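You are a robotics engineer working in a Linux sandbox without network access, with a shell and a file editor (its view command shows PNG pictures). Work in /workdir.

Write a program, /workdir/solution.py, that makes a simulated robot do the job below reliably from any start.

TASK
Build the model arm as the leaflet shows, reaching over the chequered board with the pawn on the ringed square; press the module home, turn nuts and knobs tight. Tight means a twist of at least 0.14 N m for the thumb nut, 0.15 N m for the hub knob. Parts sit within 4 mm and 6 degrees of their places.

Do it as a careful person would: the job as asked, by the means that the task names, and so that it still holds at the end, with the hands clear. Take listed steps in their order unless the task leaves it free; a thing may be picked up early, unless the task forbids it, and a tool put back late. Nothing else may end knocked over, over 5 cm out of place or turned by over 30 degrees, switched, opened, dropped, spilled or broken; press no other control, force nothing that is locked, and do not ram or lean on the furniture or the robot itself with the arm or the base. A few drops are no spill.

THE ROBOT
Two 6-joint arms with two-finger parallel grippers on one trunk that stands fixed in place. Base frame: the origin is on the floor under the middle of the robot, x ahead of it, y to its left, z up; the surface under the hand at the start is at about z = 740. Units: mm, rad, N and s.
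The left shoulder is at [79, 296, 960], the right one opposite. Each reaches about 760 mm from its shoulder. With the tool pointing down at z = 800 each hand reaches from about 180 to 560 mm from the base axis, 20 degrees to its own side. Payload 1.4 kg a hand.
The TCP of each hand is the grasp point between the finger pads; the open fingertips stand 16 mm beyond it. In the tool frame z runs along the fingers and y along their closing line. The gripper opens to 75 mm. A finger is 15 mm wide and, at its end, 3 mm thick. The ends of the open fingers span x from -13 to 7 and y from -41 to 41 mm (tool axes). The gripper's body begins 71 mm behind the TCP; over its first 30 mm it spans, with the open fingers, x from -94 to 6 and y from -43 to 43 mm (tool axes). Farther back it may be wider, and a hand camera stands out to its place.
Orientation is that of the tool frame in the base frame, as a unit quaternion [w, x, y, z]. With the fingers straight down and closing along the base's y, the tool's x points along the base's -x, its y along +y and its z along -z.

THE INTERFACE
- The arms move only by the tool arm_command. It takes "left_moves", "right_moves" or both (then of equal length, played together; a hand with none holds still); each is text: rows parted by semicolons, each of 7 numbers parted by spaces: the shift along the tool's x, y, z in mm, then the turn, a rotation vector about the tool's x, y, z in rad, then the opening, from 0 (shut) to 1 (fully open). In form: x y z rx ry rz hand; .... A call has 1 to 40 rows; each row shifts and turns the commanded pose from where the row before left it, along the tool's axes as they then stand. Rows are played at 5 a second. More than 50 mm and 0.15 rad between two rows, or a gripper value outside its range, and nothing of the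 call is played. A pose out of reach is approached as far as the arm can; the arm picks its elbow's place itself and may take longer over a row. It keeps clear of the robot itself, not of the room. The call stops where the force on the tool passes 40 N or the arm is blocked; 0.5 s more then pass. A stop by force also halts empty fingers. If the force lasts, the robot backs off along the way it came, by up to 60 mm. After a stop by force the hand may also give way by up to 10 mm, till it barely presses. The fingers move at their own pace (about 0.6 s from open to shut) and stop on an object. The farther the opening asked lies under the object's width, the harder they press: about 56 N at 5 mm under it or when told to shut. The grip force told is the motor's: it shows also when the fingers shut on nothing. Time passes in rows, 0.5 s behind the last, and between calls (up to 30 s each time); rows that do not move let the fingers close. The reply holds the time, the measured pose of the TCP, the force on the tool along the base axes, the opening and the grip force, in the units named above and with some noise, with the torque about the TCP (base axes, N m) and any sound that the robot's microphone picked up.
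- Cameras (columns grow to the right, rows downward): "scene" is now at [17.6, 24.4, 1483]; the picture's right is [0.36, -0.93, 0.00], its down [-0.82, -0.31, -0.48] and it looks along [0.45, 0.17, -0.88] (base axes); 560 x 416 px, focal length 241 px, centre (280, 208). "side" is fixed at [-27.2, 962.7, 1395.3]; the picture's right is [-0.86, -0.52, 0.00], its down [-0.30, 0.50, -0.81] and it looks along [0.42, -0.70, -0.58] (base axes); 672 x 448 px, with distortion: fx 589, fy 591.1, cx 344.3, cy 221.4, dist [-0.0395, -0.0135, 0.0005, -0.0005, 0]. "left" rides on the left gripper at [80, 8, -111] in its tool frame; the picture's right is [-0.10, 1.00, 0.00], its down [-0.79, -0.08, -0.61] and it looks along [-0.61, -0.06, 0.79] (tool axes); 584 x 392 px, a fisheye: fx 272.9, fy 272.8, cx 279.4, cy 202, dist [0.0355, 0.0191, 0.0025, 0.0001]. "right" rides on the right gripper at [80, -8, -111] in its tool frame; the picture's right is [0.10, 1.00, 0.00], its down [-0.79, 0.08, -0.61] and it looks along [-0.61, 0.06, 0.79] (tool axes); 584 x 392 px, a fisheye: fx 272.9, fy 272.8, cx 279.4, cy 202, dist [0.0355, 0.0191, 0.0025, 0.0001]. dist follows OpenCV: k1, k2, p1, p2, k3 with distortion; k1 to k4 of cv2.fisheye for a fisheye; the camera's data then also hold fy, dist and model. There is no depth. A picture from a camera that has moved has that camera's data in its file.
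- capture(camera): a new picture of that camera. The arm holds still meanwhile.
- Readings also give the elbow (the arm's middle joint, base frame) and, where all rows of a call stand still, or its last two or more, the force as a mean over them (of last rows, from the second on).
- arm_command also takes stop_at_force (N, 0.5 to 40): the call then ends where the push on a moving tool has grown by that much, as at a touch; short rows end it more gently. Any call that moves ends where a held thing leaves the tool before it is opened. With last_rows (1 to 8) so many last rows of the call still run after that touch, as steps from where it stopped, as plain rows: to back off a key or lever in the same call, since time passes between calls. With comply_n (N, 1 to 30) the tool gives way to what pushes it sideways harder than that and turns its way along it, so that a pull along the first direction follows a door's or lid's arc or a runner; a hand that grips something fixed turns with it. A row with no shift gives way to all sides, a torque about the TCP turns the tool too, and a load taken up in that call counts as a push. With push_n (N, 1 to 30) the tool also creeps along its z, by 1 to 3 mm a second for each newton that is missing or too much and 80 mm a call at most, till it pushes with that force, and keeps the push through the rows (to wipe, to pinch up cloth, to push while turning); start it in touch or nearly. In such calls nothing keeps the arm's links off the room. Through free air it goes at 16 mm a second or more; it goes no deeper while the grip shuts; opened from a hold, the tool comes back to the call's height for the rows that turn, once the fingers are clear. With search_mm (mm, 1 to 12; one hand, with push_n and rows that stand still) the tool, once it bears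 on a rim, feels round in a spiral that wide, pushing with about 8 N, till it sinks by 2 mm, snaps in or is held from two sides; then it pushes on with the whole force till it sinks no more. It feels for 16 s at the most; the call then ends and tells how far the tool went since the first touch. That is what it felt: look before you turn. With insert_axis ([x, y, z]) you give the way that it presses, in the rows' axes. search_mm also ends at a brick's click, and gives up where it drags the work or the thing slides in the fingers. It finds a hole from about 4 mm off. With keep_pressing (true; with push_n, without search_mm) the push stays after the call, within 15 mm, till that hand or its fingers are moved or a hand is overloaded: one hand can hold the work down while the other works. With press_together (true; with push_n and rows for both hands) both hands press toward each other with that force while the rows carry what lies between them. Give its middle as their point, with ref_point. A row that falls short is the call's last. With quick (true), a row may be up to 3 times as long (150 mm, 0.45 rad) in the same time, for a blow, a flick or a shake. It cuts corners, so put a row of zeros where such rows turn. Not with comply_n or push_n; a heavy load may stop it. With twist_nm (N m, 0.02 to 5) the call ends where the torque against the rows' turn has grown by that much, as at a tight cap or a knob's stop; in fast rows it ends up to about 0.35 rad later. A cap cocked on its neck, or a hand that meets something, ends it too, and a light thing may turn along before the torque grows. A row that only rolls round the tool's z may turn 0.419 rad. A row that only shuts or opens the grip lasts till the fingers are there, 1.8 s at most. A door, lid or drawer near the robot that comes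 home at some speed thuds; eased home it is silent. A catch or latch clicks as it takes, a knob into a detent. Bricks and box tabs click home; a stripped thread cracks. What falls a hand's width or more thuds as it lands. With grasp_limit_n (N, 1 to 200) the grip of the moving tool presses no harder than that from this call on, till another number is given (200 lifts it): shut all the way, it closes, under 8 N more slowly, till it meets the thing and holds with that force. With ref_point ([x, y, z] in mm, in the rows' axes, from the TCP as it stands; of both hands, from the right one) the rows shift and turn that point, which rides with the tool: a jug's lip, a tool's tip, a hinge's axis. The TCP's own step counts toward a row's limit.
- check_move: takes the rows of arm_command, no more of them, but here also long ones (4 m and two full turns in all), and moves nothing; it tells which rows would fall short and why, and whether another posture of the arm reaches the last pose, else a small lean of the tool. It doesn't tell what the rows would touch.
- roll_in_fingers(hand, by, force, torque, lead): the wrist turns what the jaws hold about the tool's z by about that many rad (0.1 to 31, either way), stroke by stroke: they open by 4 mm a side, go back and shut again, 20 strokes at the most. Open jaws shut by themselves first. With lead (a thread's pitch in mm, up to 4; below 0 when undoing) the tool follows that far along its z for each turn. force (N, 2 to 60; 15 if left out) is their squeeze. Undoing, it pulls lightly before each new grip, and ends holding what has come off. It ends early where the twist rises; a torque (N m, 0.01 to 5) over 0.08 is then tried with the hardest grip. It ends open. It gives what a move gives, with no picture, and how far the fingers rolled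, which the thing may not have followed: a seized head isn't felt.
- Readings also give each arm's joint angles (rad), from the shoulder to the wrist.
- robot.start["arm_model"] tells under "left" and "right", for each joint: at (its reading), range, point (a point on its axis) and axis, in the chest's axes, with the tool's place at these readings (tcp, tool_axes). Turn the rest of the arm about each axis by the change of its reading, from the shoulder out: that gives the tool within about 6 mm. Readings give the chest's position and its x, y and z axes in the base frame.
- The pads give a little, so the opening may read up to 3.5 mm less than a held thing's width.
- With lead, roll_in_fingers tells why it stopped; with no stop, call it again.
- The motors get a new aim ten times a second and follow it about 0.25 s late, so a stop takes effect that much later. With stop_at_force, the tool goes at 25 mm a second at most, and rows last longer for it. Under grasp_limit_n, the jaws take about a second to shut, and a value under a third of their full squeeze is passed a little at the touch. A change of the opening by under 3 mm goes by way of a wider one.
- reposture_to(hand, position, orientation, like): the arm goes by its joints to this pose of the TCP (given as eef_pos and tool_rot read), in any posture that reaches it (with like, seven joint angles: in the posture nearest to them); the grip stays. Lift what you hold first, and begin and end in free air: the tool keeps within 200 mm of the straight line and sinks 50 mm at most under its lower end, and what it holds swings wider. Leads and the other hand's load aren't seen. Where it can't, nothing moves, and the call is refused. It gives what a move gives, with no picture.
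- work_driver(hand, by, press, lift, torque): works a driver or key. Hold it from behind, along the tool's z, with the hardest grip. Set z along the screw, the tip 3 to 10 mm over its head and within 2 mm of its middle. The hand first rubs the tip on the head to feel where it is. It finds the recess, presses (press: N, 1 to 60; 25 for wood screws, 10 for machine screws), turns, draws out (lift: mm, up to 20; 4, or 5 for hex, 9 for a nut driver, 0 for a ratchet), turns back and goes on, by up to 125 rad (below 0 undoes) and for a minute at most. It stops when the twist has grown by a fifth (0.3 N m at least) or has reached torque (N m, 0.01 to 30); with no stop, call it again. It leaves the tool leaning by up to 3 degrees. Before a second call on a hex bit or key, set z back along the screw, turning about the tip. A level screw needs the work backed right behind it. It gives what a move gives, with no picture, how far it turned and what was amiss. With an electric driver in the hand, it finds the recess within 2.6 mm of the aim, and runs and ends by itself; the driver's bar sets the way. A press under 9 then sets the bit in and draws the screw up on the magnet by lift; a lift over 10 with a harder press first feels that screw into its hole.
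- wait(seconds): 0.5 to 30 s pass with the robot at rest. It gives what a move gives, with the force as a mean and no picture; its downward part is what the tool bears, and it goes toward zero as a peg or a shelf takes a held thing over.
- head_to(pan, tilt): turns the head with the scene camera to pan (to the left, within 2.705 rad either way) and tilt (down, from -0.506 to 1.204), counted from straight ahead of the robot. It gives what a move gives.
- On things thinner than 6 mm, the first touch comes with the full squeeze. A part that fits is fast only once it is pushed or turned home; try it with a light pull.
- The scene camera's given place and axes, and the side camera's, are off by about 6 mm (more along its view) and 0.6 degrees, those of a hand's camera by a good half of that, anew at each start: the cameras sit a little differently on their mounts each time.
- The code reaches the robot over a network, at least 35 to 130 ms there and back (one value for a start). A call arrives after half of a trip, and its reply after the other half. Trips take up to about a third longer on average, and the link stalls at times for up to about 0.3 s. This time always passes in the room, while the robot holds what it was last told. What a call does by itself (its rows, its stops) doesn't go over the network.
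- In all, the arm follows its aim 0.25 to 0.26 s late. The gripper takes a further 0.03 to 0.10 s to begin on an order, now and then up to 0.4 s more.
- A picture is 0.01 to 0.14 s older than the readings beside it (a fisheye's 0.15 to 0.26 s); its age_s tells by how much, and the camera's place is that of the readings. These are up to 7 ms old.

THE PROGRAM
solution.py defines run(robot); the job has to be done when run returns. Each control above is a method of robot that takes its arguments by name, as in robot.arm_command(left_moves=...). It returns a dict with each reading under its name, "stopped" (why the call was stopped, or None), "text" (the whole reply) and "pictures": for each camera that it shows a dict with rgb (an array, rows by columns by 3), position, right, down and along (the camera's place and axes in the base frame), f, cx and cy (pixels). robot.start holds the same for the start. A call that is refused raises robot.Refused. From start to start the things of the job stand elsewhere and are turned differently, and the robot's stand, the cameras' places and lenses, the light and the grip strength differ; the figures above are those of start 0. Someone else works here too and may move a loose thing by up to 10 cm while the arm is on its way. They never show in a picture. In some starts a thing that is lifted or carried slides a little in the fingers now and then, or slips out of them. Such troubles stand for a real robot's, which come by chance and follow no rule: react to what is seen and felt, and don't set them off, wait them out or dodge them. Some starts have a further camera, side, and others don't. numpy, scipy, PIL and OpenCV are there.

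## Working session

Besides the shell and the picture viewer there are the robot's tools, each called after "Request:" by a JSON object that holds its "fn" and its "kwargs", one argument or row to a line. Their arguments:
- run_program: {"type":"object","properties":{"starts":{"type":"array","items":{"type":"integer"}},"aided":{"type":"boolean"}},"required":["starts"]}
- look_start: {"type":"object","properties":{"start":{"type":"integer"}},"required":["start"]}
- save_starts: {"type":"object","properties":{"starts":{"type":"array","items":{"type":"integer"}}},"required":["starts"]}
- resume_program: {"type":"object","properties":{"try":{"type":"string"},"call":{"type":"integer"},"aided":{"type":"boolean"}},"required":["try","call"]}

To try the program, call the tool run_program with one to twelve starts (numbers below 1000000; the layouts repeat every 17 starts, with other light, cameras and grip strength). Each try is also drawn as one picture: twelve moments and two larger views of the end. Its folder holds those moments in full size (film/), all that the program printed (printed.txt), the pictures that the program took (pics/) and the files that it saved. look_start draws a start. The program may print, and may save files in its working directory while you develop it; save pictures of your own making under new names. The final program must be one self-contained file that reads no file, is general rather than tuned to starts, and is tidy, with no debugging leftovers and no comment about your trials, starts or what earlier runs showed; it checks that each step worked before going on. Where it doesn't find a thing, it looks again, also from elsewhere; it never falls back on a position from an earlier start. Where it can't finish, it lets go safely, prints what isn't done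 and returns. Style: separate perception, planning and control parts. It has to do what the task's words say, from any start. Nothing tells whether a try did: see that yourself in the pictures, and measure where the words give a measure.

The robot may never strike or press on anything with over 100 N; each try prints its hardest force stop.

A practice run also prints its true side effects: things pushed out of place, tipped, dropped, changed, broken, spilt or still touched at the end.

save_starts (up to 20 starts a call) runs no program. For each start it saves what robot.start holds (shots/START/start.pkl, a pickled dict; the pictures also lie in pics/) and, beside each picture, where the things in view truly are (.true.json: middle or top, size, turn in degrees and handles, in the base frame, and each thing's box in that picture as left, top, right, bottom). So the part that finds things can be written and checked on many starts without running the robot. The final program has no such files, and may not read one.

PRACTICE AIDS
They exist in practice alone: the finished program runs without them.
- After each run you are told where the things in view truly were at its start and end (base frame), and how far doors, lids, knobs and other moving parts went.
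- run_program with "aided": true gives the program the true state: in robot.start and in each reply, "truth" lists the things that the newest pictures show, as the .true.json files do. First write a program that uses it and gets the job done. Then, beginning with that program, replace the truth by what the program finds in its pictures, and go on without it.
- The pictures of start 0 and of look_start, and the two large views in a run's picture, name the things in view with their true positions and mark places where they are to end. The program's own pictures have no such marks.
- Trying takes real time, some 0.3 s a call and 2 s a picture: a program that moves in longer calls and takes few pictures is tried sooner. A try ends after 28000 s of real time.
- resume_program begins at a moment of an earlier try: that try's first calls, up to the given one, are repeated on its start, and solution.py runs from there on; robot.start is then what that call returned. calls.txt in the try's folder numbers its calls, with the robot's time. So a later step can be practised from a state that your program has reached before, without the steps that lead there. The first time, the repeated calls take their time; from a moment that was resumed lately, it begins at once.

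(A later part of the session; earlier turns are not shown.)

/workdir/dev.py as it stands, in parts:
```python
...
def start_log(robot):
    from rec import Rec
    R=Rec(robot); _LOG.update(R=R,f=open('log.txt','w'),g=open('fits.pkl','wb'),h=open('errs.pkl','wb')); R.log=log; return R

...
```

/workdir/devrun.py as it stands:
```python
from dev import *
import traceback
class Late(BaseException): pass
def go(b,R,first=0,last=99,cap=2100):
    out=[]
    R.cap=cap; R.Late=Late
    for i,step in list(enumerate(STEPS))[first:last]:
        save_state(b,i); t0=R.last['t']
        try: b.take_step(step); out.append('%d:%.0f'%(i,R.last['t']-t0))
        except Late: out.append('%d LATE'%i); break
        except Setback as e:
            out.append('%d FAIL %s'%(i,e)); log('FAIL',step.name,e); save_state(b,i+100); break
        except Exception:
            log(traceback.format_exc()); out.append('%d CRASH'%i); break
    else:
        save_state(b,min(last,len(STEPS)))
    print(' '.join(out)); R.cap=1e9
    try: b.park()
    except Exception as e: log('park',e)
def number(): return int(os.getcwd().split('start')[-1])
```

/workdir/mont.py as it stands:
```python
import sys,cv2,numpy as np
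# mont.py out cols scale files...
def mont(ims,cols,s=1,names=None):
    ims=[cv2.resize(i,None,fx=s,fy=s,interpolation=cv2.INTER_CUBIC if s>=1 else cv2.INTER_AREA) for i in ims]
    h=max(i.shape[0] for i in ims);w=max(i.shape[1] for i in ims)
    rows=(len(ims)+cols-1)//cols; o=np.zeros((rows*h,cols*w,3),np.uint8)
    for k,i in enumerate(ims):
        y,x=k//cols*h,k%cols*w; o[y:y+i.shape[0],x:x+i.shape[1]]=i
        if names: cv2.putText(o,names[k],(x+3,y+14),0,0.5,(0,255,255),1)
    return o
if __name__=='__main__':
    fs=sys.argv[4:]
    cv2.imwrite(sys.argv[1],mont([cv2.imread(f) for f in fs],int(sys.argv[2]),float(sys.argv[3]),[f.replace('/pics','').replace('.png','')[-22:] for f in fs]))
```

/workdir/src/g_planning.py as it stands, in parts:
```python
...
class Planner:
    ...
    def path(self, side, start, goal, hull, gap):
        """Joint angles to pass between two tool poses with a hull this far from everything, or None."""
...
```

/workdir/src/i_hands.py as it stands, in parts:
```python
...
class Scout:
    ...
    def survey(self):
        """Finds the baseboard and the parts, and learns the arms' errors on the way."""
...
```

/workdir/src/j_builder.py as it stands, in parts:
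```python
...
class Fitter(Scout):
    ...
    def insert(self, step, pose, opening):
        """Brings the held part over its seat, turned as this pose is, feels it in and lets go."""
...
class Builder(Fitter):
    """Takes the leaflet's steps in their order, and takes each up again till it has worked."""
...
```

```bash
cd /workdir; cat src/h_arms.py src/i_hands.py
```

```text
# =============================================================================
# Control: moving the arms
# =============================================================================

ROW_SHIFT, ROW_TURN, CALL_ROWS = 46.0, 0.145, 40
ERROR_PACE = 0.022  # rad a row by which the error of a joint's reading can change
JOINT_STIFFNESS = np.array([80, 80, 80, 10, 10, 10.0])  # N m per rad
LARGEST_TRIM = np.r_[12, 12, 14, np.full(3, 3 * DEG)]


class Setback(Exception):
    """Something has not gone as planned; the step can be taken up again."""


class OutOfReach(Setback):
    """An arm has stopped short of a pose."""


def eased(count):
    """Shares of a way for rows that start and end gently."""
    weights = np.r_[0.5, np.ones(max(count - 1, 0)), 0.5, 0.2]
    return np.cumsum(weights) / weights.sum()


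def rows_between(start, end, shift=ROW_SHIFT, turn=ROW_TURN):
    step = step_between(start, end)
    return int(max(norm(step[:3]) / shift, norm(step[3:]) / turn)) + 1


def straight(start, end, shares):
    return [stepped(start, step_between(start, end) * share) for share in shares]


class Arms:
    """Sends rows to the robot and keeps the belief abreast of its readings.

    An arm's trim is the step by which its command has lately led its reading in free air.
    """

    def __init__(self, robot):
        start = robot.start
        chest = make_pose(start["chest position"], orthonormal(np.transpose(start["chest axes"])))
        self.robot, self.reply = robot, start
        self.kinematics = {side: Kinematics(start["arm_model"][side], chest) for side in SIDES}
        self.belief = Belief(self.kinematics)
        self.commands = {side: self.reading(side) for side in SIDES}
        self.trims = {side: np.zeros(6) for side in SIDES}
        self.openings = {side: min(self.width(side), FULL_OPENING) for side in SIDES}
        self.heard_snap = False
        self._take(start)

    def joints(self, side):
        return np.array(self.reply[f"{side}_joint angles"])[MOVING_JOINTS]

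    def reading(self, side):
        return make_pose(self.reply[f"{side}_eef_pos"],
                         self.kinematics[side].forward(self.joints(side))[:3, :3])

    def width(self, side):
        return self.reply[f"{side}_gripper_width"]

    def lift_force(self, side):
        """The upward force on the tool, as the shoulder bears it: the elbow's friction drops out."""
        arm, force = self.kinematics[side], self.reply[f"{side}_force"]
        points = arm.chain(self.joints(side))[0]
        lever = points[4] - points[1]
        return force[2] - arm.outward(points[4]) @ force * lever[2] / norm(lever[:2])

    def _take(self, reply):
        self.reply = reply
        self.heard_snap |= any(sound in reply["text"].partition("heard:")[2] for sound in ("snap", "click"))
        for side in SIDES:
            force = self.lift_force(side)
            self.belief.arm_moved(side, self.reading(side), self.joints(side),
                                  UP * (force - np.clip(force, -2, 1.5)))

    def play(self, paths, **options):
        """Commands each given hand through its poses, which are meant as readings."""
        sides, last, poses = list(paths), [self.commands[side] for side in paths], []
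        turn = ROW_TURN * (3 if options.get("quick") else 1)
        for goals in zip(*paths.values()):
            count = max(max(rows_between(a, b, ROW_SHIFT, turn), self._rows_to_keep_true(side, a, b))
                        for side, a, b in zip(sides, last, goals))
            poses += zip(*(straight(a, b, np.arange(1, count + 1) / count) for a, b in zip(last, goals)))
            last = goals
        for first in range(0, len(poses), CALL_ROWS):
            self._call(dict(zip(sides, zip(*poses[first:first + CALL_ROWS]))), options)

    def _rows_to_keep_true(self, side, start, end):
        """How many rows a move needs so that the true joints keep up with their readings."""
        arm, reach = self.kinematics[side], self.belief.reach(side)
        joints = arm.joints([start, end])
        if np.isnan(joints).any():
            return 1
        errors = arm.joints([reach.forward(row) for row in joints]) - joints
        return int(np.nan_to_num(np.ptp(errors, axis=0)).max() / ERROR_PACE) + 1

    def _call(self, paths, options):
        moves = {}
        for side, poses in paths.items():
            steps = [inverse(a) @ b for a, b in zip((self.commands[side], *poses), poses)]
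            rows = [np.r_[step[:3, 3], rotation_vector(step), self.openings[side] / FULL_OPENING]
                    for step in steps]
            moves[f"{side}_moves"] = "; ".join(" ".join(f"{value:.5f}" for value in row) for row in rows)
        try:
            reply = self.robot.arm_command(**moves, **options)
        except self.robot.Refused as refusal:
            raise Setback(refusal) from refusal
        self.commands.update({side: make_pose(poses[-1][:3, 3], orthonormal(poses[-1][:3, :3]))
                              for side, poses in paths.items()})
        self._take(reply)
        if reply["stopped"] or "approached as far as" in reply["text"]:
            self.commands.update({side: self.reading(side) for side in paths})
            self.trims.update({side: np.zeros(6) for side in paths})
            raise Setback(reply["stopped"]) if reply["stopped"] else OutOfReach("a pose was out of reach")

    def sweep(self, goals):
        """Takes hands to readings by turning their joints evenly."""
        ways = {side: (self.kinematics[side], self.joints(side), self.kinematics[side].joints(goal))
                for side, goal in goals.items()}
        shares = eased(max(self._rows_for(*way) for way in ways.values()))
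        self.play({side: [arm.forward(first + (last - first) * share) for share in (*shares, 1, 1)]
                   for side, (arm, first, last) in ways.items()})

    @staticmethod
    def _rows_for(arm, first, last):
        poses = [arm.forward(joints) for joints in np.linspace(first, last, 5)]
        return max(rows_between(a, b, ROW_SHIFT / 4.6, ROW_TURN / 4.1) for a, b in itertools.pairwise(poses))

    def follow(self, side, corners, goal):
        """Passes through rows of joint angles, and ends with the tool truly at the goal."""
        arm, poses = self.kinematics[side], []
        for first, last in itertools.pairwise(corners):
            poses += [arm.forward(first + (last - first) * share)
                      for share in eased(self._rows_for(arm, first, last))]
        end = stepped(self.belief.reading_for(side, goal), self.trims[side] / 2)
        rest = step_between(poses[-1], end)
        self.play({side: [stepped(pose, rest * (i + 1) / len(poses)) for i, pose in enumerate(poses)]
                   + [end]})
        self.retrim(side, 0.8)

    def retrim(self, side, gain):
        """Updates the trim; what lasts of it is an error in the tally of the commands."""
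        lead = step_between(self.reading(side), self.commands[side])
        self.trims[side] += gain * (lead.clip(-LARGEST_TRIM, LARGEST_TRIM) - self.trims[side])
        lasting = 0.12 * self.trims[side]
        self.commands[side] = stepped(self.commands[side], -lasting)
        self.trims[side] -= lasting

    def command_for(self, side, tool):
        """The command that takes the tool to a true pose."""
        return stepped(self.belief.reading_for(side, tool), self.trims[side])

    def glide(self, side, command, pace, rest=0):
        """Goes straight to a command at `pace` mm a row, then rests for some rows."""
        count = rows_between(self.commands[side], command, pace, 0.1)
        shares = eased(count) if count > 2 else (0.5, 1)
        self.play({side: straight(self.commands[side], command, shares) + [command] * rest})

    def move(self, side, tool, pace=15.0, rest=0, free=True):
        """Takes the tool straight to a true pose; `free` tells that nothing will be in its way."""
        self.glide(side, self.command_for(side, tool), pace, rest)
        if free:
            self.retrim(side, 0.7)

    def set_opening(self, side, opening, **options):
        self.openings[side] = opening
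        self.play({side: [self.commands[side]]}, **options)

    def relax(self, side):
        """Brings the command back to where the tool is, so that it barely presses."""
        self.glide(side, stepped(self.reading(side), self.trims[side] / 2), 12)

    def sag(self, side, point):
        """The step of the command that makes a tool at rest press down by 1 N more at a point."""
        jacobian = self.kinematics[side].jacobian_and_load(self.joints(side))[0]
        wrench = np.r_[-UP, np.cross(point - self.belief.tool(side)[:3, 3], -UP)] / 1000
        return jacobian @ (jacobian.T @ wrench / JOINT_STIFFNESS)
# =============================================================================
# Control: looking and moving about
# =============================================================================

# Poses of a hand as bearing (degrees, outward), radius, height and lean (degrees).
PARKED = (35, 290, 935, -8)
INNER_LOOKOUTS = ((-38, 420, 930, 8), (-35, 520, 930, 22), (-45, 290, 930, -8), (-5, 290, 930, -8))
OUTER_LOOKOUTS = ((-5, 420, 930, 8), (-10, 520, 930, 22), (25, 520, 930, 22), (30, 420, 930, 8), PARKED)
HEAD_POSES = ((0.1, 0.95), (-0.15, 1.05), (0.35, 0.85))
NUDGE = on_table(3, 1.5)
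SHAKE = spread([1.5, 1.5, 1], [2, 2, 3])


class BoardLost(Setback):
    """The baseboard is not where it was."""


class Scout:
    """Moves the hands through free air, one at a time, and finds things with their cameras."""

    def __init__(self, robot):
        self.robot = robot
        self.arms = Arms(robot)
        self.belief = self.arms.belief
        self.world = World(self.belief)
        self.side = None
        self.held = None
        self.tried_grips = []

    def planner(self, *without):
        return Planner({side: self.belief.reach(side) for side in SIDES}, self.world.all_but(*without),
                       self.tried_grips)

    def load(self):
        """The held part's shape in the tool frame."""
        return self.world.shapes[self.held].at(self.belief.poses[self.held]) if self.held else Shape()

    def travel(self, side, goal, opening=None):
        """Takes a hand, with what it holds, to a pose; the other hand makes way first."""
        if self.side not in (None, side):
            self.park()
        self.side = side
        hull = hand_hull(round(max(self.arms.width(side), opening or 0))) + self.load()
        if opening is not None:
            self.arms.openings[side] = opening
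        for _ in range(3):
            corners = self.planner(self.held).path(side, self.belief.tool(side), goal, hull, PATH_GAP)
            if corners is None:
                break
            with contextlib.suppress(OutOfReach):
                return self.arms.follow(side, corners, goal)
        raise Setback("there is no free way")

    def park(self):
        if self.side:
            self.travel(self.side, self.lookout(self.side, PARKED))
            self.side = None

    def rise(self, height, **options):
        """Lifts the working hand straight up, leaning it if that is beyond its reach."""
        tool = self.belief.tool(self.side)
        goal = raised(tool, height)
        if self.belief.reach(self.side).margin(goal) < 0:
            goal = lifted(self.belief.reach(self.side), tool, goal[2, 3], np.inf)
        self.arms.trims[self.side][2] += 3
        with contextlib.suppress(OutOfReach):
            self.arms.move(self.side, goal, **options)

    def capture(self, camera):
        return self.robot.capture(camera=camera)["pictures"][camera]

    def look(self, upsets):
        """Takes a picture with the working hand, and fits the baseboard and other things to it.

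        `upsets` gives for each thing the covariance of a step that it may have made.
        """
        view, fits = View(self.capture(self.side)), {}
        for thing, upset in {BOARD: NUDGE, **upsets}.items():
            self.world.aim(view, self.side, self.arms.width(self.side))
            fits[thing] = self.world.observe(view, self.side, thing, upset)
            if fits[BOARD].samples > 300 and fits[BOARD].support < 0.42:
                raise BoardLost("the baseboard is not where it was")
        return fits

    def snapshot(self, side, upset=None):
        """A picture with all that it takes to aim it later; the baseboard in it is put to use now."""
        shot = View(self.capture(side)), side, self.arms.width(side), self.belief.postures[side]
        self.world.observe(self.world.aim(*shot), side, BOARD, upset)
        return shot

    def lookout(self, side, place):
        return self.arms.kinematics[side].pose_at(*place)

    def scan(self, finder):
        """The pose that a finder first makes out as the head looks round, or None."""
        for pan, tilt in HEAD_POSES:
            self.robot.head_to(pan=pan, tilt=tilt)
            pose = finder(View(self.capture("scene")))
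            if pose is not None:
                return pose
        return None

    def survey(self):
        """Finds the baseboard and the parts, and learns the arms' errors on the way."""
        arms, world = self.arms, self.world
        unsure = [side for side in SIDES
                  if not world.mount_camera(side, self.robot.start["pictures"][side], arms.width(side))]
        arms.sweep({side: self.lookout(side, PARKED) for side in SIDES})
        for side in unsure:
            world.mount_camera(side, self.capture(side), arms.width(side))
        board = self.scan(find_baseboard)
        if board is None:
            raise Setback("the baseboard is nowhere to be seen")
        leaflet = self.scan(lambda view: find_leaflet(view, board))
        world.add(BOARD, BASEBOARD.shape, board, on_table(8, 1.0))
        rounds = [((side,), place) for side in SIDES for place in INNER_LOOKOUTS]
        shots = []
        for sides, place in rounds + [(SIDES, place) for place in OUTER_LOOKOUTS]:
            arms.sweep({side: self.lookout(side, place) for side in sides})
            shots += [self.snapshot(side) for side in sides]
        views = [world.aim(*shot) for shot in shots]
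        if leaflet is not None:
            world.scenery = LEAFLET_SHAPE.at(self.belief.pose(BOARD) @ inverse(board) @ leaflet)
        table_map = TableMap(views, world.all_but())
        world.table = table_map.table
        missing = world.find(views, STEPS)
        world.scenery += table_map.clutter(world.all_but())
        log('missing', [step.name for step in missing])  #DEV

    def overlook(self, side, point, aside=0.0, back=40.0):
        """Takes a hand high above and somewhat short of a point, if it can get there."""
        reach, obstacles = self.belief.reach(side), self.planner(self.held).obstacles
        hull = hand_hull(FULL_OPENING) + self.load()
        offset = point - reach.arm.base
        radius = np.clip(norm(offset[:2]) - back, 270, 540)
        bearing = (np.arctan2(offset[1], offset[0]) + aside / radius) / DEG * np.sign(reach.arm.base[1])
        tool = reach.arm.pose_at(bearing, radius, 0, np.interp(radius, (290, 420, 540), (-8, 8, 24)))
        for height in (890, 930, 970, 1010):
            pose = lifted(reach, tool, height, np.inf)
            if reach.margin(pose) > LEAST_MARGIN and obstacles.gap(hull, pose, 25) >= 25:
                self.travel(side, pose, None if self.held else FULL_OPENING)
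                return True
        return False

    def refind_board(self):
        """Finds the baseboard anew, with all that is mounted on it."""
        self.park()
        belief, board = self.belief, self.scan(find_baseboard)
        self.world.move(BOARD, belief.pose(BOARD) if board is None else board, on_table(10, 1.5))
        for side in SIDES:
            if side == belief.carriers.get(self.held, side) and self.overlook(side, belief.pose(BOARD)[:3, 3]):
                self.snapshot(side, NUDGE)

    def seek(self, step):
        """Looks for a lost part, first round where it was last seen and then all over the table."""
        point = self.world.last_seen.get(step.name, self.belief.pose(BOARD)[:3, 3])
        near = [(side, point, *offsets) for side in sorted(SIDES, key=lambda side: norm(
            point - self.arms.kinematics[side].base))[:1] for offsets in ((70, 20), (0, 120), (-70, 20))]
        everywhere = [(side, self.lookout(side, place)[:3, 3], 0, 0)
                      for side in SIDES for place in INNER_LOOKOUTS + OUTER_LOOKOUTS]
        shots = []
        for lookouts in (near, everywhere):
            shots += [self.snapshot(side, NUDGE) for side, *place in lookouts if self.overlook(side, *place)]
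            if shots and not self.world.find([self.world.aim(*shot) for shot in shots], [step], fallen=True):
                log('found', step.name, self.belief.pose(step.name)[:3, 3], self.belief.pose(step.name)[:3, 2])  #DEV
                return
        raise Setback("the part is nowhere to be seen")
```

```bash
cd /workdir; cat src/c_kit.py; (time timeout 550 python fake.py 0 1) 2>&1 | tail -20
```

```text
@dataclass(frozen=True)
class Grip:
    """Two faces to hold a part by: their middle, the line between them and the tips' height.

    For more reach the jaws may come down askew and bring the part round as they
    shut: by `swing` about the vertical and by `roll` about the faces' length.
    """
    x: float
    y: float
    across: str
    width: float
    tip: float
    cost: float = 0.0
    swing: float = 0.0
    roll: float = 0.0

    @property
    def askew(self):
        return bool(self.swing or self.roll)


@dataclass(eq=False)
class Kind:
    """A kind of part, upright or fallen; `turns` is how often it looks the same in a full turn.

    A fallen part has the pose `lie` in a level frame on the table, in which its grips are
    given. A quarter turn makes it the kind `righted`.
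    """
    shape: Shape
    turns: int
    colours: tuple
    grips: tuple = ()
    lie: np.ndarray = field(default_factory=make_pose)
    righted: "Kind" = None

    @cached_property
    def resting(self):
        """The shape in the level frame."""
        return self.shape.at(self.lie)

    def settled(self, pose):
        """The pose at rest on the table that is nearest to this one."""
        frame = pose @ inverse(self.lie)
        return level_pose(*frame[:2, 3], TABLE_Z, yaw_of(frame)) @ self.lie


def bar_grips(across, width, places):
    """Grips across a bar at places along it, of which the first is the best."""
    return tuple(Grip(place * (across == "y"), place * (across == "x"), across, width, 1.2,
                      abs(place - places[0]) / 50 + np.sqrt(abs(swing) / 30) + 0.8 * abs(roll),
                      swing * DEG, roll * 3.3 / (width + 3))
                 for place in places for swing in range(-60, 61, 12) for roll in (0, -1, 1))


def hub_holes(z):
    return hole(0, 0, z, 5.5) + joined(hole(x, y, z, 4.6) for x, y in four(8.45, 8.45))


# A colour is a range of hue (degrees), of saturation and of brightness, with the table as grey 1.
GREY = ((-180, 360), (0, 0.2), (0.55, 9))
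BLACK = ((-180, 360), (0, 0.25), (0, 0.6))
WOOD = ((15, 48), (0.3, 0.75), (0.4, 9))
YELLOW = ((36, 62), (0.4, 1), (0.4, 9))
ORANGE = ((5, 28), (0.5, 1), (0.4, 9))
RED = ((-20, 12), (0.3, 1), (0.3, 9))
PURPLE = ((255, 310), (0.25, 1), (0.2, 9))
BLUE = ((200, 240), (0.3, 1), (0.2, 9))
GREEN = ((120, 170), (0.3, 1), (0.2, 9))

TABLE_Z = 740.0
ROUND = 24
BOARD_TOP = 20.0
SHOULDER_X, SHOULDER_Y, POST_Y = -90.0, 47.0, 33.0
BASEBOARD = Kind(
    box(0, 0, 309.5, 189.4, 2.5, 19.3, 0.5) + chequer(67, -11, 20.1, 18)
    + rectangle(67, -11, 20.1, 157.7, 157.7, outside=1)
    + pocket(SHOULDER_X - 10, SHOULDER_Y, 43.2, 23.2, 2.65, 20, 39.8)
    + pocket(-42, -45.1, 33.7, 59.7, 2.45, 20, 26.5)
    + joined(cylinder(SHOULDER_X, SHOULDER_Y + y, 11.8, 20, 54.9)
             + pin(SHOULDER_X, SHOULDER_Y + y, 5, 54.9, 74) for y in (-POST_Y, POST_Y))
    + joined(cylinder(x - 110.1, y - 53, 7.5, 20, 24.5) + pin(x - 110.1, y - 53, 4.6, 24.5, 31, top=3.2)
             for x, y in four(26, 16)),
    1, (WOOD, RED))
PAWN = Kind(
    cone(0, 0, 0, 3, 13.6, 13.6) + circle(0, 0, 0.5, 13.6) + cone(0, 0, 4, 14, 10.4, 5.4)
    + cone(0, 0, 14.3, 16, 8.8, 8.8, 0.5) + cone(0, 0, 19, 22.5, 8.6, 8.6)
    + cone(0, 0, 22.5, 25, 8, 4, 0.3) + circle(0, 0, 21.8, 8.4),
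    ROUND, (BLACK,), (Grip(0, 0, "y", 9, 10),))
BATTERY = Kind(
    box(0, 0, 32, 58, 0, 18.3) + joined(line((-15, y, 18.3), (15, y, 18.3)) for y in (-11.8, 11.8)),
    2, (YELLOW, BLACK), (Grip(0, 0, "x", 32, 9.5), Grip(0, 0, "y", 58, 9.5, 0.2)))
DRIVER_BOARD = Kind(
    box(0, 0, 62, 42, 0, 1.6, rounding=2) + joined(hole(x, y, 1.6, 4.8) for x, y in four(26, 16))
    + box(8, 0, 15.7, 7.8, 1.6, 7.8) + box(-24.5, 0, 8.9, 17.9, 1.6, 14.8)
    + cylinder(-12, 12, 7.2, 1.6, 13),
    1, (BLUE, GREEN), (Grip(8, 0, "y", 8, 2.5), Grip(-24.5, 0, "y", 18, 5, 0.2),
                       Grip(8, 0, "x", 16, 2.5, 0.3), Grip(-24.5, 0, "x", 9, 5, 0.3)))
MODULE = Kind(
    box(0, 0, 22.4, 14.5, 0, 18) + rectangle(0, 0, 18, 14.3, 10.3, outside=-1),
    2, (RED,), (Grip(0, 0, "y", 15, 7), Grip(0, 0, "x", 22, 7, 0.1)))
SERVO_SHAPE = (
    box(0, 0, 39.9, 20, 0, 35) + box(0, 0, 54, 18.2, 24.5, 26.8) + cylinder(10, 0, 15.6, 35, 43)
    + box(10, 0, 7.8, 7.8, 43, 50.7) + pin(10, 0, 5, 50.7, 72, 2)
    + joined(circle(x, y, 26.8, 3.1) for x, y in four(23.7, 4.8)))
SERVO_GRIPS = (Grip(0, 0, "y", 20, 23.5), Grip(0, 0, "x", 54, 19, 0.4), Grip(10, 0, "any", 5, 54, 0.9))
SHOULDER_SERVO = Kind(SERVO_SHAPE, 1, (BLACK,), SERVO_GRIPS)
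ELBOW_SERVO = Kind(SERVO_SHAPE, 1, (BLUE,), SERVO_GRIPS)
CLAMP_BAR = Kind(
    box(0, 0, 24.7, 87.8, 0, 6.8, rounding=5) + hole(0, 0, 6.8, 17.2)
    + hole(0, -POST_Y, 6.8, 5.75) + hole(0, POST_Y, 6.8, 5.75),
    2, (GREY,), bar_grips("x", 25, (0, -22, 22)))
THUMB_NUT = Kind(cylinder(0, 0, 20.4, 3, 14.2) + hole(0, 0, 14.2, 4.9) + cylinder(0, 0, 12, 0, 3),
                 ROUND, (YELLOW,), (Grip(0, 0, "y", 21, 5),))
HORN = Kind(
    cylinder(0, 0, 33.9, 0, 8.8) + rectangle(0, 0, 8.8, 7.8, 7.8, 3)
    + joined(pin(x, y, 4.1, 8.8, 15.3) for x, y in four(8.48, 8.48)),
    4, (GREY,), (Grip(0, 0, "any", 34, 1.2),))
UPPER_ARM = Kind(
    box(34, 0, 220, 31.2, 0, 7, rounding=4) + pocket(120, 0, 43.1, 23.1, 2.7, 7, 27) + hub_holes(7)
    + cylinder(-58, 0, 29.4, 7, 11.2) + pin(-58, 0, 7.8, 11.2, 47),
    1, (ORANGE,), bar_grips("y", 31, (20, 0, 45, -25, 70)) + (Grip(-58, 0, "any", 8, 15, 1.2),))
HUB_KNOB = Kind(cylinder(0, 0, 25, 0.6, 14.2) + hole(0, 0, 14.2, 5) + block(0, 0, 9, 9, 0, 0.6),
                ROUND, (BLACK,), (Grip(0, 0, "y", 25, 4),))
COUNTERWEIGHT = Kind(cylinder(0, 0, 30.3, 0, 14.6) + hole(0, 0, 14.6, 8.1),
                     ROUND, (YELLOW,), (Grip(0, 0, "y", 30, 4),))
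FOREARM = Kind(
    box(19.4, 0, 162, 29.2, 0, 7.1, rounding=4) + pocket(85, 0, 23.4, 17.5, 2.6, 7.1, 17.6)
    + pocket(-45, 0, 25.8, 14.9, 2, 7.1, 16.4) + hub_holes(7.1),
    1, (GREEN,), bar_grips("y", 29, (15, 0, 50)))
MODEL_GRIPPER = Kind(
    box(0, 0, 27.6, 21.7, 75, 88.1) + box(0, 0, 20, 14.8, 45, 75) + block(0, 0, 20, 14, 0, 45)
    + cylinder(0, 0, 10.9, 88.1, 91.2) + pin(0, 0, 4, 91.2, 102, top=3.4),
    2, (BLACK,), (Grip(0, 0, "y", 22, 78.5), Grip(0, 0, "x", 28, 78.5)))
STAND_SHAPE = box(0, 0, 60, 60, 0, 6.3) + pocket(0, 0, 24.6, 18.6, 7.2, 6.3, 61)
STAND_FLOOR, STAND_DEPTH = 8.0, 53.0
LOADED_STAND = Kind(STAND_SHAPE + MODEL_GRIPPER.shape.at(level_pose(z=STAND_FLOOR)), 2, (WOOD,))
FINGER_SERVO = Kind(
    box(0, 0, 23, 11.9, 0, 22.7) + cylinder(0, 0, 10.9, 22.7, 25.8) + pin(0, 0, 4, 25.8, 37, top=3.4),
    2, (PURPLE,), (Grip(0, 0, "y", 12, 12.5), Grip(0, 0, "x", 23, 12.5, 0.1),
                  Grip(0, 0, "any", 4, 28, 0.9)))
PUSH_ROD = Kind(
    box(0, 0, 142, 12, 0, 6.6, rounding=3) + hole(-65, 0, 6.6, 4.8) + hole(65, 0, 6.6, 4.8),
    2, (GREY,), bar_grips("y", 12, (0, -25, 25, -50, 50, -64, 64)))

# The quarter turns after which a dropped part may come to rest.
FALLS = {PAWN: (1,), BATTERY: (1,), MODULE: (1, 2), SHOULDER_SERVO: (1, -1), ELBOW_SERVO: (1, -1),
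         THUMB_NUT: (1, 2), HUB_KNOB: (1,), COUNTERWEIGHT: (1,), MODEL_GRIPPER: (1,), FINGER_SERVO: (1,)}


def toppled(kind, grip, quarters, righted):
    """The kind of a part that has fallen over about the line between a grip's faces."""
    axis = np.eye(3)["xy".index(grip.across)]
    lie = min((kind.shape.grounded(make_pose(axes=rotation(axis * (90 * quarters + more) * DEG)))
               for more in range(-20, 21)), key=lambda pose: transform(pose, kind.shape.centre_of_mass)[2])
    spots = transform(lie, [UP * (grip.tip + higher) for higher in (3, 6)])
    grips = tuple(Grip(x, y, grip.across, grip.width, max(z - 7, 1.2), 0.2 * index)
                  for index, (x, y, z) in enumerate(spots))
    return Kind(kind.shape, kind.turns if quarters == 2 else 1, kind.colours, grips, lie, righted)


@cache
def lies_of(kind):
    """A kind of part upright, and in each of the ways that it may lie after a fall."""
    lies = [kind]
    for grip, quarters in itertools.product(kind.grips, FALLS.get(kind, ())):
        if grip.across != "any":
            lies.append(toppled(kind, grip, quarters, lies[-1] if quarters == 2 else kind))
    return lies


def lie_at(kind, pose):
    """The kind, upright or fallen, of a part that has this pose."""
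    return min(lies_of(kind), key=lambda lie: tilt_of(pose @ inverse(lie.lie)))


@dataclass(eq=False)
class Step:
    """A part and its seat on an earlier one, which it first meets `entry` above the seat.

    A part that is pressed or screwed home slides down only till `drive` above its seat.
    `hurdle` is how much higher than the entry it has to pass on its way there. A part that
    sits on the pins of others is centred on these.
    """
    name: str
    kind: Kind
    base: str
    seat: np.ndarray
    entry: float
    landmarks: tuple = ()
    drive: float = 0.0
    hurdle: float = 0.0
    pins: tuple = ()


BOARD, STAND = "baseboard", "stand"
SCREWED = (THUMB_NUT, HUB_KNOB)
LINKS = (UPPER_ARM, FOREARM)
BARS, BAR_HEIGHT = (*LINKS, CLAMP_BAR, PUSH_ROD), 6.8
SHOULDER_PARTS = ("clamp bar", "shoulder servo")
ELBOW_PARTS = ("upper arm", "elbow servo")
STEPS = (
    Step("pawn", PAWN, BOARD, level_pose(40, -38, BOARD_TOP), 0),
    Step("battery", BATTERY, BOARD, level_pose(-42, -45, BOARD_TOP), 6.5),
    Step("driver board", DRIVER_BOARD, BOARD, level_pose(-110, -53, 25), 6),
    Step("module", MODULE, "driver board", level_pose(8, 0, 1.8), 6, ("driver board",), drive=2),
    Step("shoulder servo", SHOULDER_SERVO, BOARD, level_pose(SHOULDER_X - 10, SHOULDER_Y, BOARD_TOP), 20),
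    Step("clamp bar", CLAMP_BAR, BOARD, level_pose(SHOULDER_X, SHOULDER_Y, 55.4), 18.6, hurdle=18),
    Step("first thumb nut", THUMB_NUT, BOARD, level_pose(SHOULDER_X, SHOULDER_Y + POST_Y, 62.2), 11.8,
         drive=5.3),
    Step("second thumb nut", THUMB_NUT, BOARD, level_pose(SHOULDER_X, SHOULDER_Y - POST_Y, 62.2), 11.8,
         drive=5.3),
    Step("shoulder horn", HORN, "shoulder servo", level_pose(10, 0, 43.5), 28.5, SHOULDER_PARTS),
    Step("upper arm", UPPER_ARM, "shoulder servo", level_pose(10, 0, 53.1), 18.9,
         (*SHOULDER_PARTS, "shoulder horn"), pins=("shoulder horn",)),
    Step("shoulder knob", HUB_KNOB, "shoulder servo", level_pose(10, 0, 60.2), 11.8,
         ("upper arm", "shoulder servo"), drive=5.3),
    Step("first counterweight", COUNTERWEIGHT, "upper arm", level_pose(-58, 0, 12), 35, ("upper arm",)),
    Step("second counterweight", COUNTERWEIGHT, "upper arm", level_pose(-58, 0, 27), 20, ("upper arm",)),
    Step("elbow servo", ELBOW_SERVO, "upper arm", level_pose(120, 0, 7), 20, ("upper arm",)),
    Step("elbow horn", HORN, "elbow servo", level_pose(10, 0, 43.5), 28.5, ELBOW_PARTS),
    Step("forearm", FOREARM, "elbow servo", level_pose(10, 0, 53.1, -90 * DEG), 18.9,
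         (*ELBOW_PARTS, "elbow horn"), pins=("elbow horn",)),
    Step("elbow knob", HUB_KNOB, "elbow servo", level_pose(10, 0, 60.2), 11.8, ("forearm", *ELBOW_PARTS),
         drive=5.3),
    Step("model gripper", MODEL_GRIPPER, "forearm", level_pose(85, 0, -57.2), 75, ("forearm",)),
    Step("finger servo", FINGER_SERVO, "forearm", level_pose(-45, 0, 7.4), 9, ("forearm",)),
    Step("push rod", PUSH_ROD, "forearm", level_pose(20, 0, 34.2), 10.4,
         ("forearm", "finger servo", "model gripper"), pins=("finger servo", "model gripper")),
)
STEP_OF = {step.name: step for step in STEPS}
STOWING = Step("model gripper", MODEL_GRIPPER, STAND, level_pose(z=STAND_FLOOR), STAND_DEPTH, (STAND,))


def leaflet_pose(thing):
    """The pose on the baseboard that the leaflet shows for a part."""
    return np.eye(4) if thing == BOARD else leaflet_pose(STEP_OF[thing].base) @ STEP_OF[thing].seat


LEAFLET_SHAPE = (box(149, 0, 298, 422, -3, 0, 0) + rectangle(149, 0, 0, 298, 422)).at(
    make_pose(axes=rotation((0, -64 * DEG, 0))))
== fetch second thumb nut left 0.6382271468144045
== fetch shoulder horn left 0.45163318075567194
== fetch push rod right 1.4290592192511056
0 t 928.1999999999982 69 527 cpu 32.50179362297058
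== fetch shoulder knob left 0.0
== fetch elbow knob right 0.0
== fetch shoulder knob left 0.0
1 t 957.7999999999992 71 557 cpu 20.515538692474365

real	0m53.662s
user	0m53.334s
sys	0m0.232s
```

```bash
cd /workdir; ls runs | grep -E '^(019|021)'; cat > solution.py <<'EOF'
import sys; sys.path.insert(0,'/workdir')
from devrun import *
def run(robot):
    R=start_log(robot); b=Builder(R); b.survey(); go(b,R,cap=2700)
EOF
cat dev.py; rm -rf v/src_027; cp -r src v/src_027; df -h /workdir | tail -1
```

```text
019_start9
021_start0
021_start10
021_start12
021_start13
021_start14
021_start15
021_start16
021_start2
021_start28
021_start4
021_start5
021_start9
import glob,pickle,os,sys,time,json
os.environ.setdefault('OPENBLAS_NUM_THREADS','1')
for _f in sorted(glob.glob('/workdir/src/*.py')): exec(compile(open(_f).read(),_f,'exec'))
from mont import mont
np.set_printoptions(suppress=True,precision=2,linewidth=170)
def shots(f):
    o=[];h=open(f,'rb')
    while True:
        try:o.append(pickle.load(h))
        except Exception: return o
def overlay(view,shapes,others=None,size=500,pad=12,gamma=0.7,box_=None):
    others=others or Shape()
    px=[view.visible_edges(s,others)[1] for s in shapes]; a=np.concatenate(px)
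    if len(a)==0: a=np.array([[0,0],[583,391.]])
    c=(a.min(0)+a.max(0))/2; h=(a.max(0)-a.min(0)).max()/2+pad
    if box_ is not None: c,h=np.array(box_[:2],float),box_[2]
    s=size/(2*h); M=np.array([[s,0,size/2-s*c[0]],[0,s,size/2-s*c[1]]])
    im=cv2.warpAffine(view.image,M,(size,size),flags=cv2.INTER_CUBIC)
    im=np.ascontiguousarray((255*(im.clip(0,255)/255)**gamma).astype(np.uint8)[...,::-1])
    for p,col in zip(px,[(0,255,0),(255,0,255),(255,255,0),(0,0,255)]*9):
        for u in p@M[:,:2].T+M[:,2]: cv2.circle(im,tuple(np.rint(u*16).astype(int)),12,col,-1,cv2.LINE_AA,4)
    return im
def sv(step): return np.r_[step[:3],step[3:]/DEG].round(2)
def record(d):
    R=shots(d+'/rec.pkl'); fs=sorted((int(os.path.basename(f).split('_')[0]),f) for f in glob.glob(d+'/pics/*.png'))
    caps=[c for c in R if c['name']=='capture']
    for c,(i,f) in zip(caps,fs[len(fs)-len(caps):]): c['file']=f
    return pickle.load(open(d+'/start.pkl','rb')),R
def picture(d,c):
    (k,p),=c['reply']['pictures'].items(); return k,dict(p,rgb=cv2.imread(c['file'])[...,::-1])

_LOG={}
def log(*a):
    a=[str(x).replace('np.float64','') if isinstance(x,list) else x for x in a]
    if 'f' in _LOG:
        R=_LOG['R']; print('%d t%.0f'%(R.n,R.last['t']),*[np.round(x,2) if isinstance(x,float) else ('['+' '.join('%.1f'%y for y in x)+']') if isinstance(x,np.ndarray) and x.ndim==1 else x for x in a],file=_LOG['f'],flush=True)
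def note_fit(view,thing,fit):
    if 'g' in _LOG: pickle.dump((_LOG['R'].n,thing,view.pose,fit.pose,fit.support,view.hand.solids),_LOG['g']); _LOG['g'].flush()
def start_log(robot):
    from rec import Rec
    R=Rec(robot); _LOG.update(R=R,f=open('log.txt','w'),g=open('fits.pkl','wb'),h=open('errs.pkl','wb')); R.log=log; return R

OPT={}
TRUE_NAME={BOARD:'chequered baseboard','pawn':'model pawn','battery':'battery pack','shoulder horn':'servo horn','elbow horn':'servo horn','first counterweight':'counterweight','second counterweight':'counterweight'}
def truth_of(b,thing):
    T=[t for t in b.robot.truth if t['name']==TRUE_NAME.get(thing,thing)]
    m=transform(b.belief.pose(thing),b.world.shapes[thing].middle)
    return min(T,key=lambda t:norm(m-t['centre'])) if T else None
def check(b,thing,show=True):
    """Logs belief minus truth, both relative to the baseboard."""
    if 'f' not in _LOG or not getattr(b.robot,'truth',None) or thing not in b.world.shapes: return
    t,tb=truth_of(b,thing),truth_of(b,BOARD)
    if not t or not tb: return
    if thing==BOARD: return log('   truth board',tb['centre'],tb['yaw'],tb['tilt'])
    B=b.belief.pose(BOARD); TB=level_pose(*tb['centre'][:2],740,tb['yaw']*DEG)
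    P=TB@inverse(B)@b.belief.pose(thing); m=transform(P,b.world.shapes[thing].middle); k=[s for s in STEPS if s.name==thing][0].kind
    e=np.r_[m-t['centre'],wrap(yaw_of(P)/DEG-t['yaw'],360/k.turns)*(k.turns!=ROUND)]
    ray=unit(transform(b.belief.pose(thing),b.world.shapes[thing].middle)-b.belief.pose(CAMERAS[b.side])[:3,3])
    pickle.dump((b.robot.n,thing,b.held==thing,e,ray,t,tb),_LOG['h']); _LOG['h'].flush()
    if show: log('   truth',thing,'err',e,'in board',transform(inverse(TB),t['centre']),'yaw',wrap(t['yaw']-tb['yaw'],360),'tilt',t['tilt'],'board',tb['centre'][:2],tb['yaw'])
def save_state(b,i):
    r=b.robot; b.robot=b.arms.robot=None
    pickle.dump((i,_plain(b)),open('state_%d.pkl'%r.n,'wb')); b.robot=b.arms.robot=r; log('STATE',r.n,i)
def load_state(f,R):
    i,d=pickle.load(open(f,'rb')); b=Builder.__new__(Builder); b.__dict__.update(d); b.robot=b.arms.robot=R
    SH={s.name:s.kind.shape for s in STEPS}|{BOARD:BASEBOARD.shape,STAND:STAND_SHAPE}
    b.world.shapes={k:SH[k] for k in b.world.shapes}; return i,b

def quaternion_pose(position, quaternion):
    w, *vector = quaternion
    return make_pose(position, rotation(unit(vector) * 2 * np.arctan2(norm(vector), w)))
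def _plain(b):
    import copy
    d={k:v for k,v in b.__dict__.items() if not callable(v)}; w=copy.copy(b.world); w.__dict__={k:v for k,v in w.__dict__.items() if not callable(v)}; d['world']=w; return d
/dev/vda        252G  4.4G   77G   6% /
```

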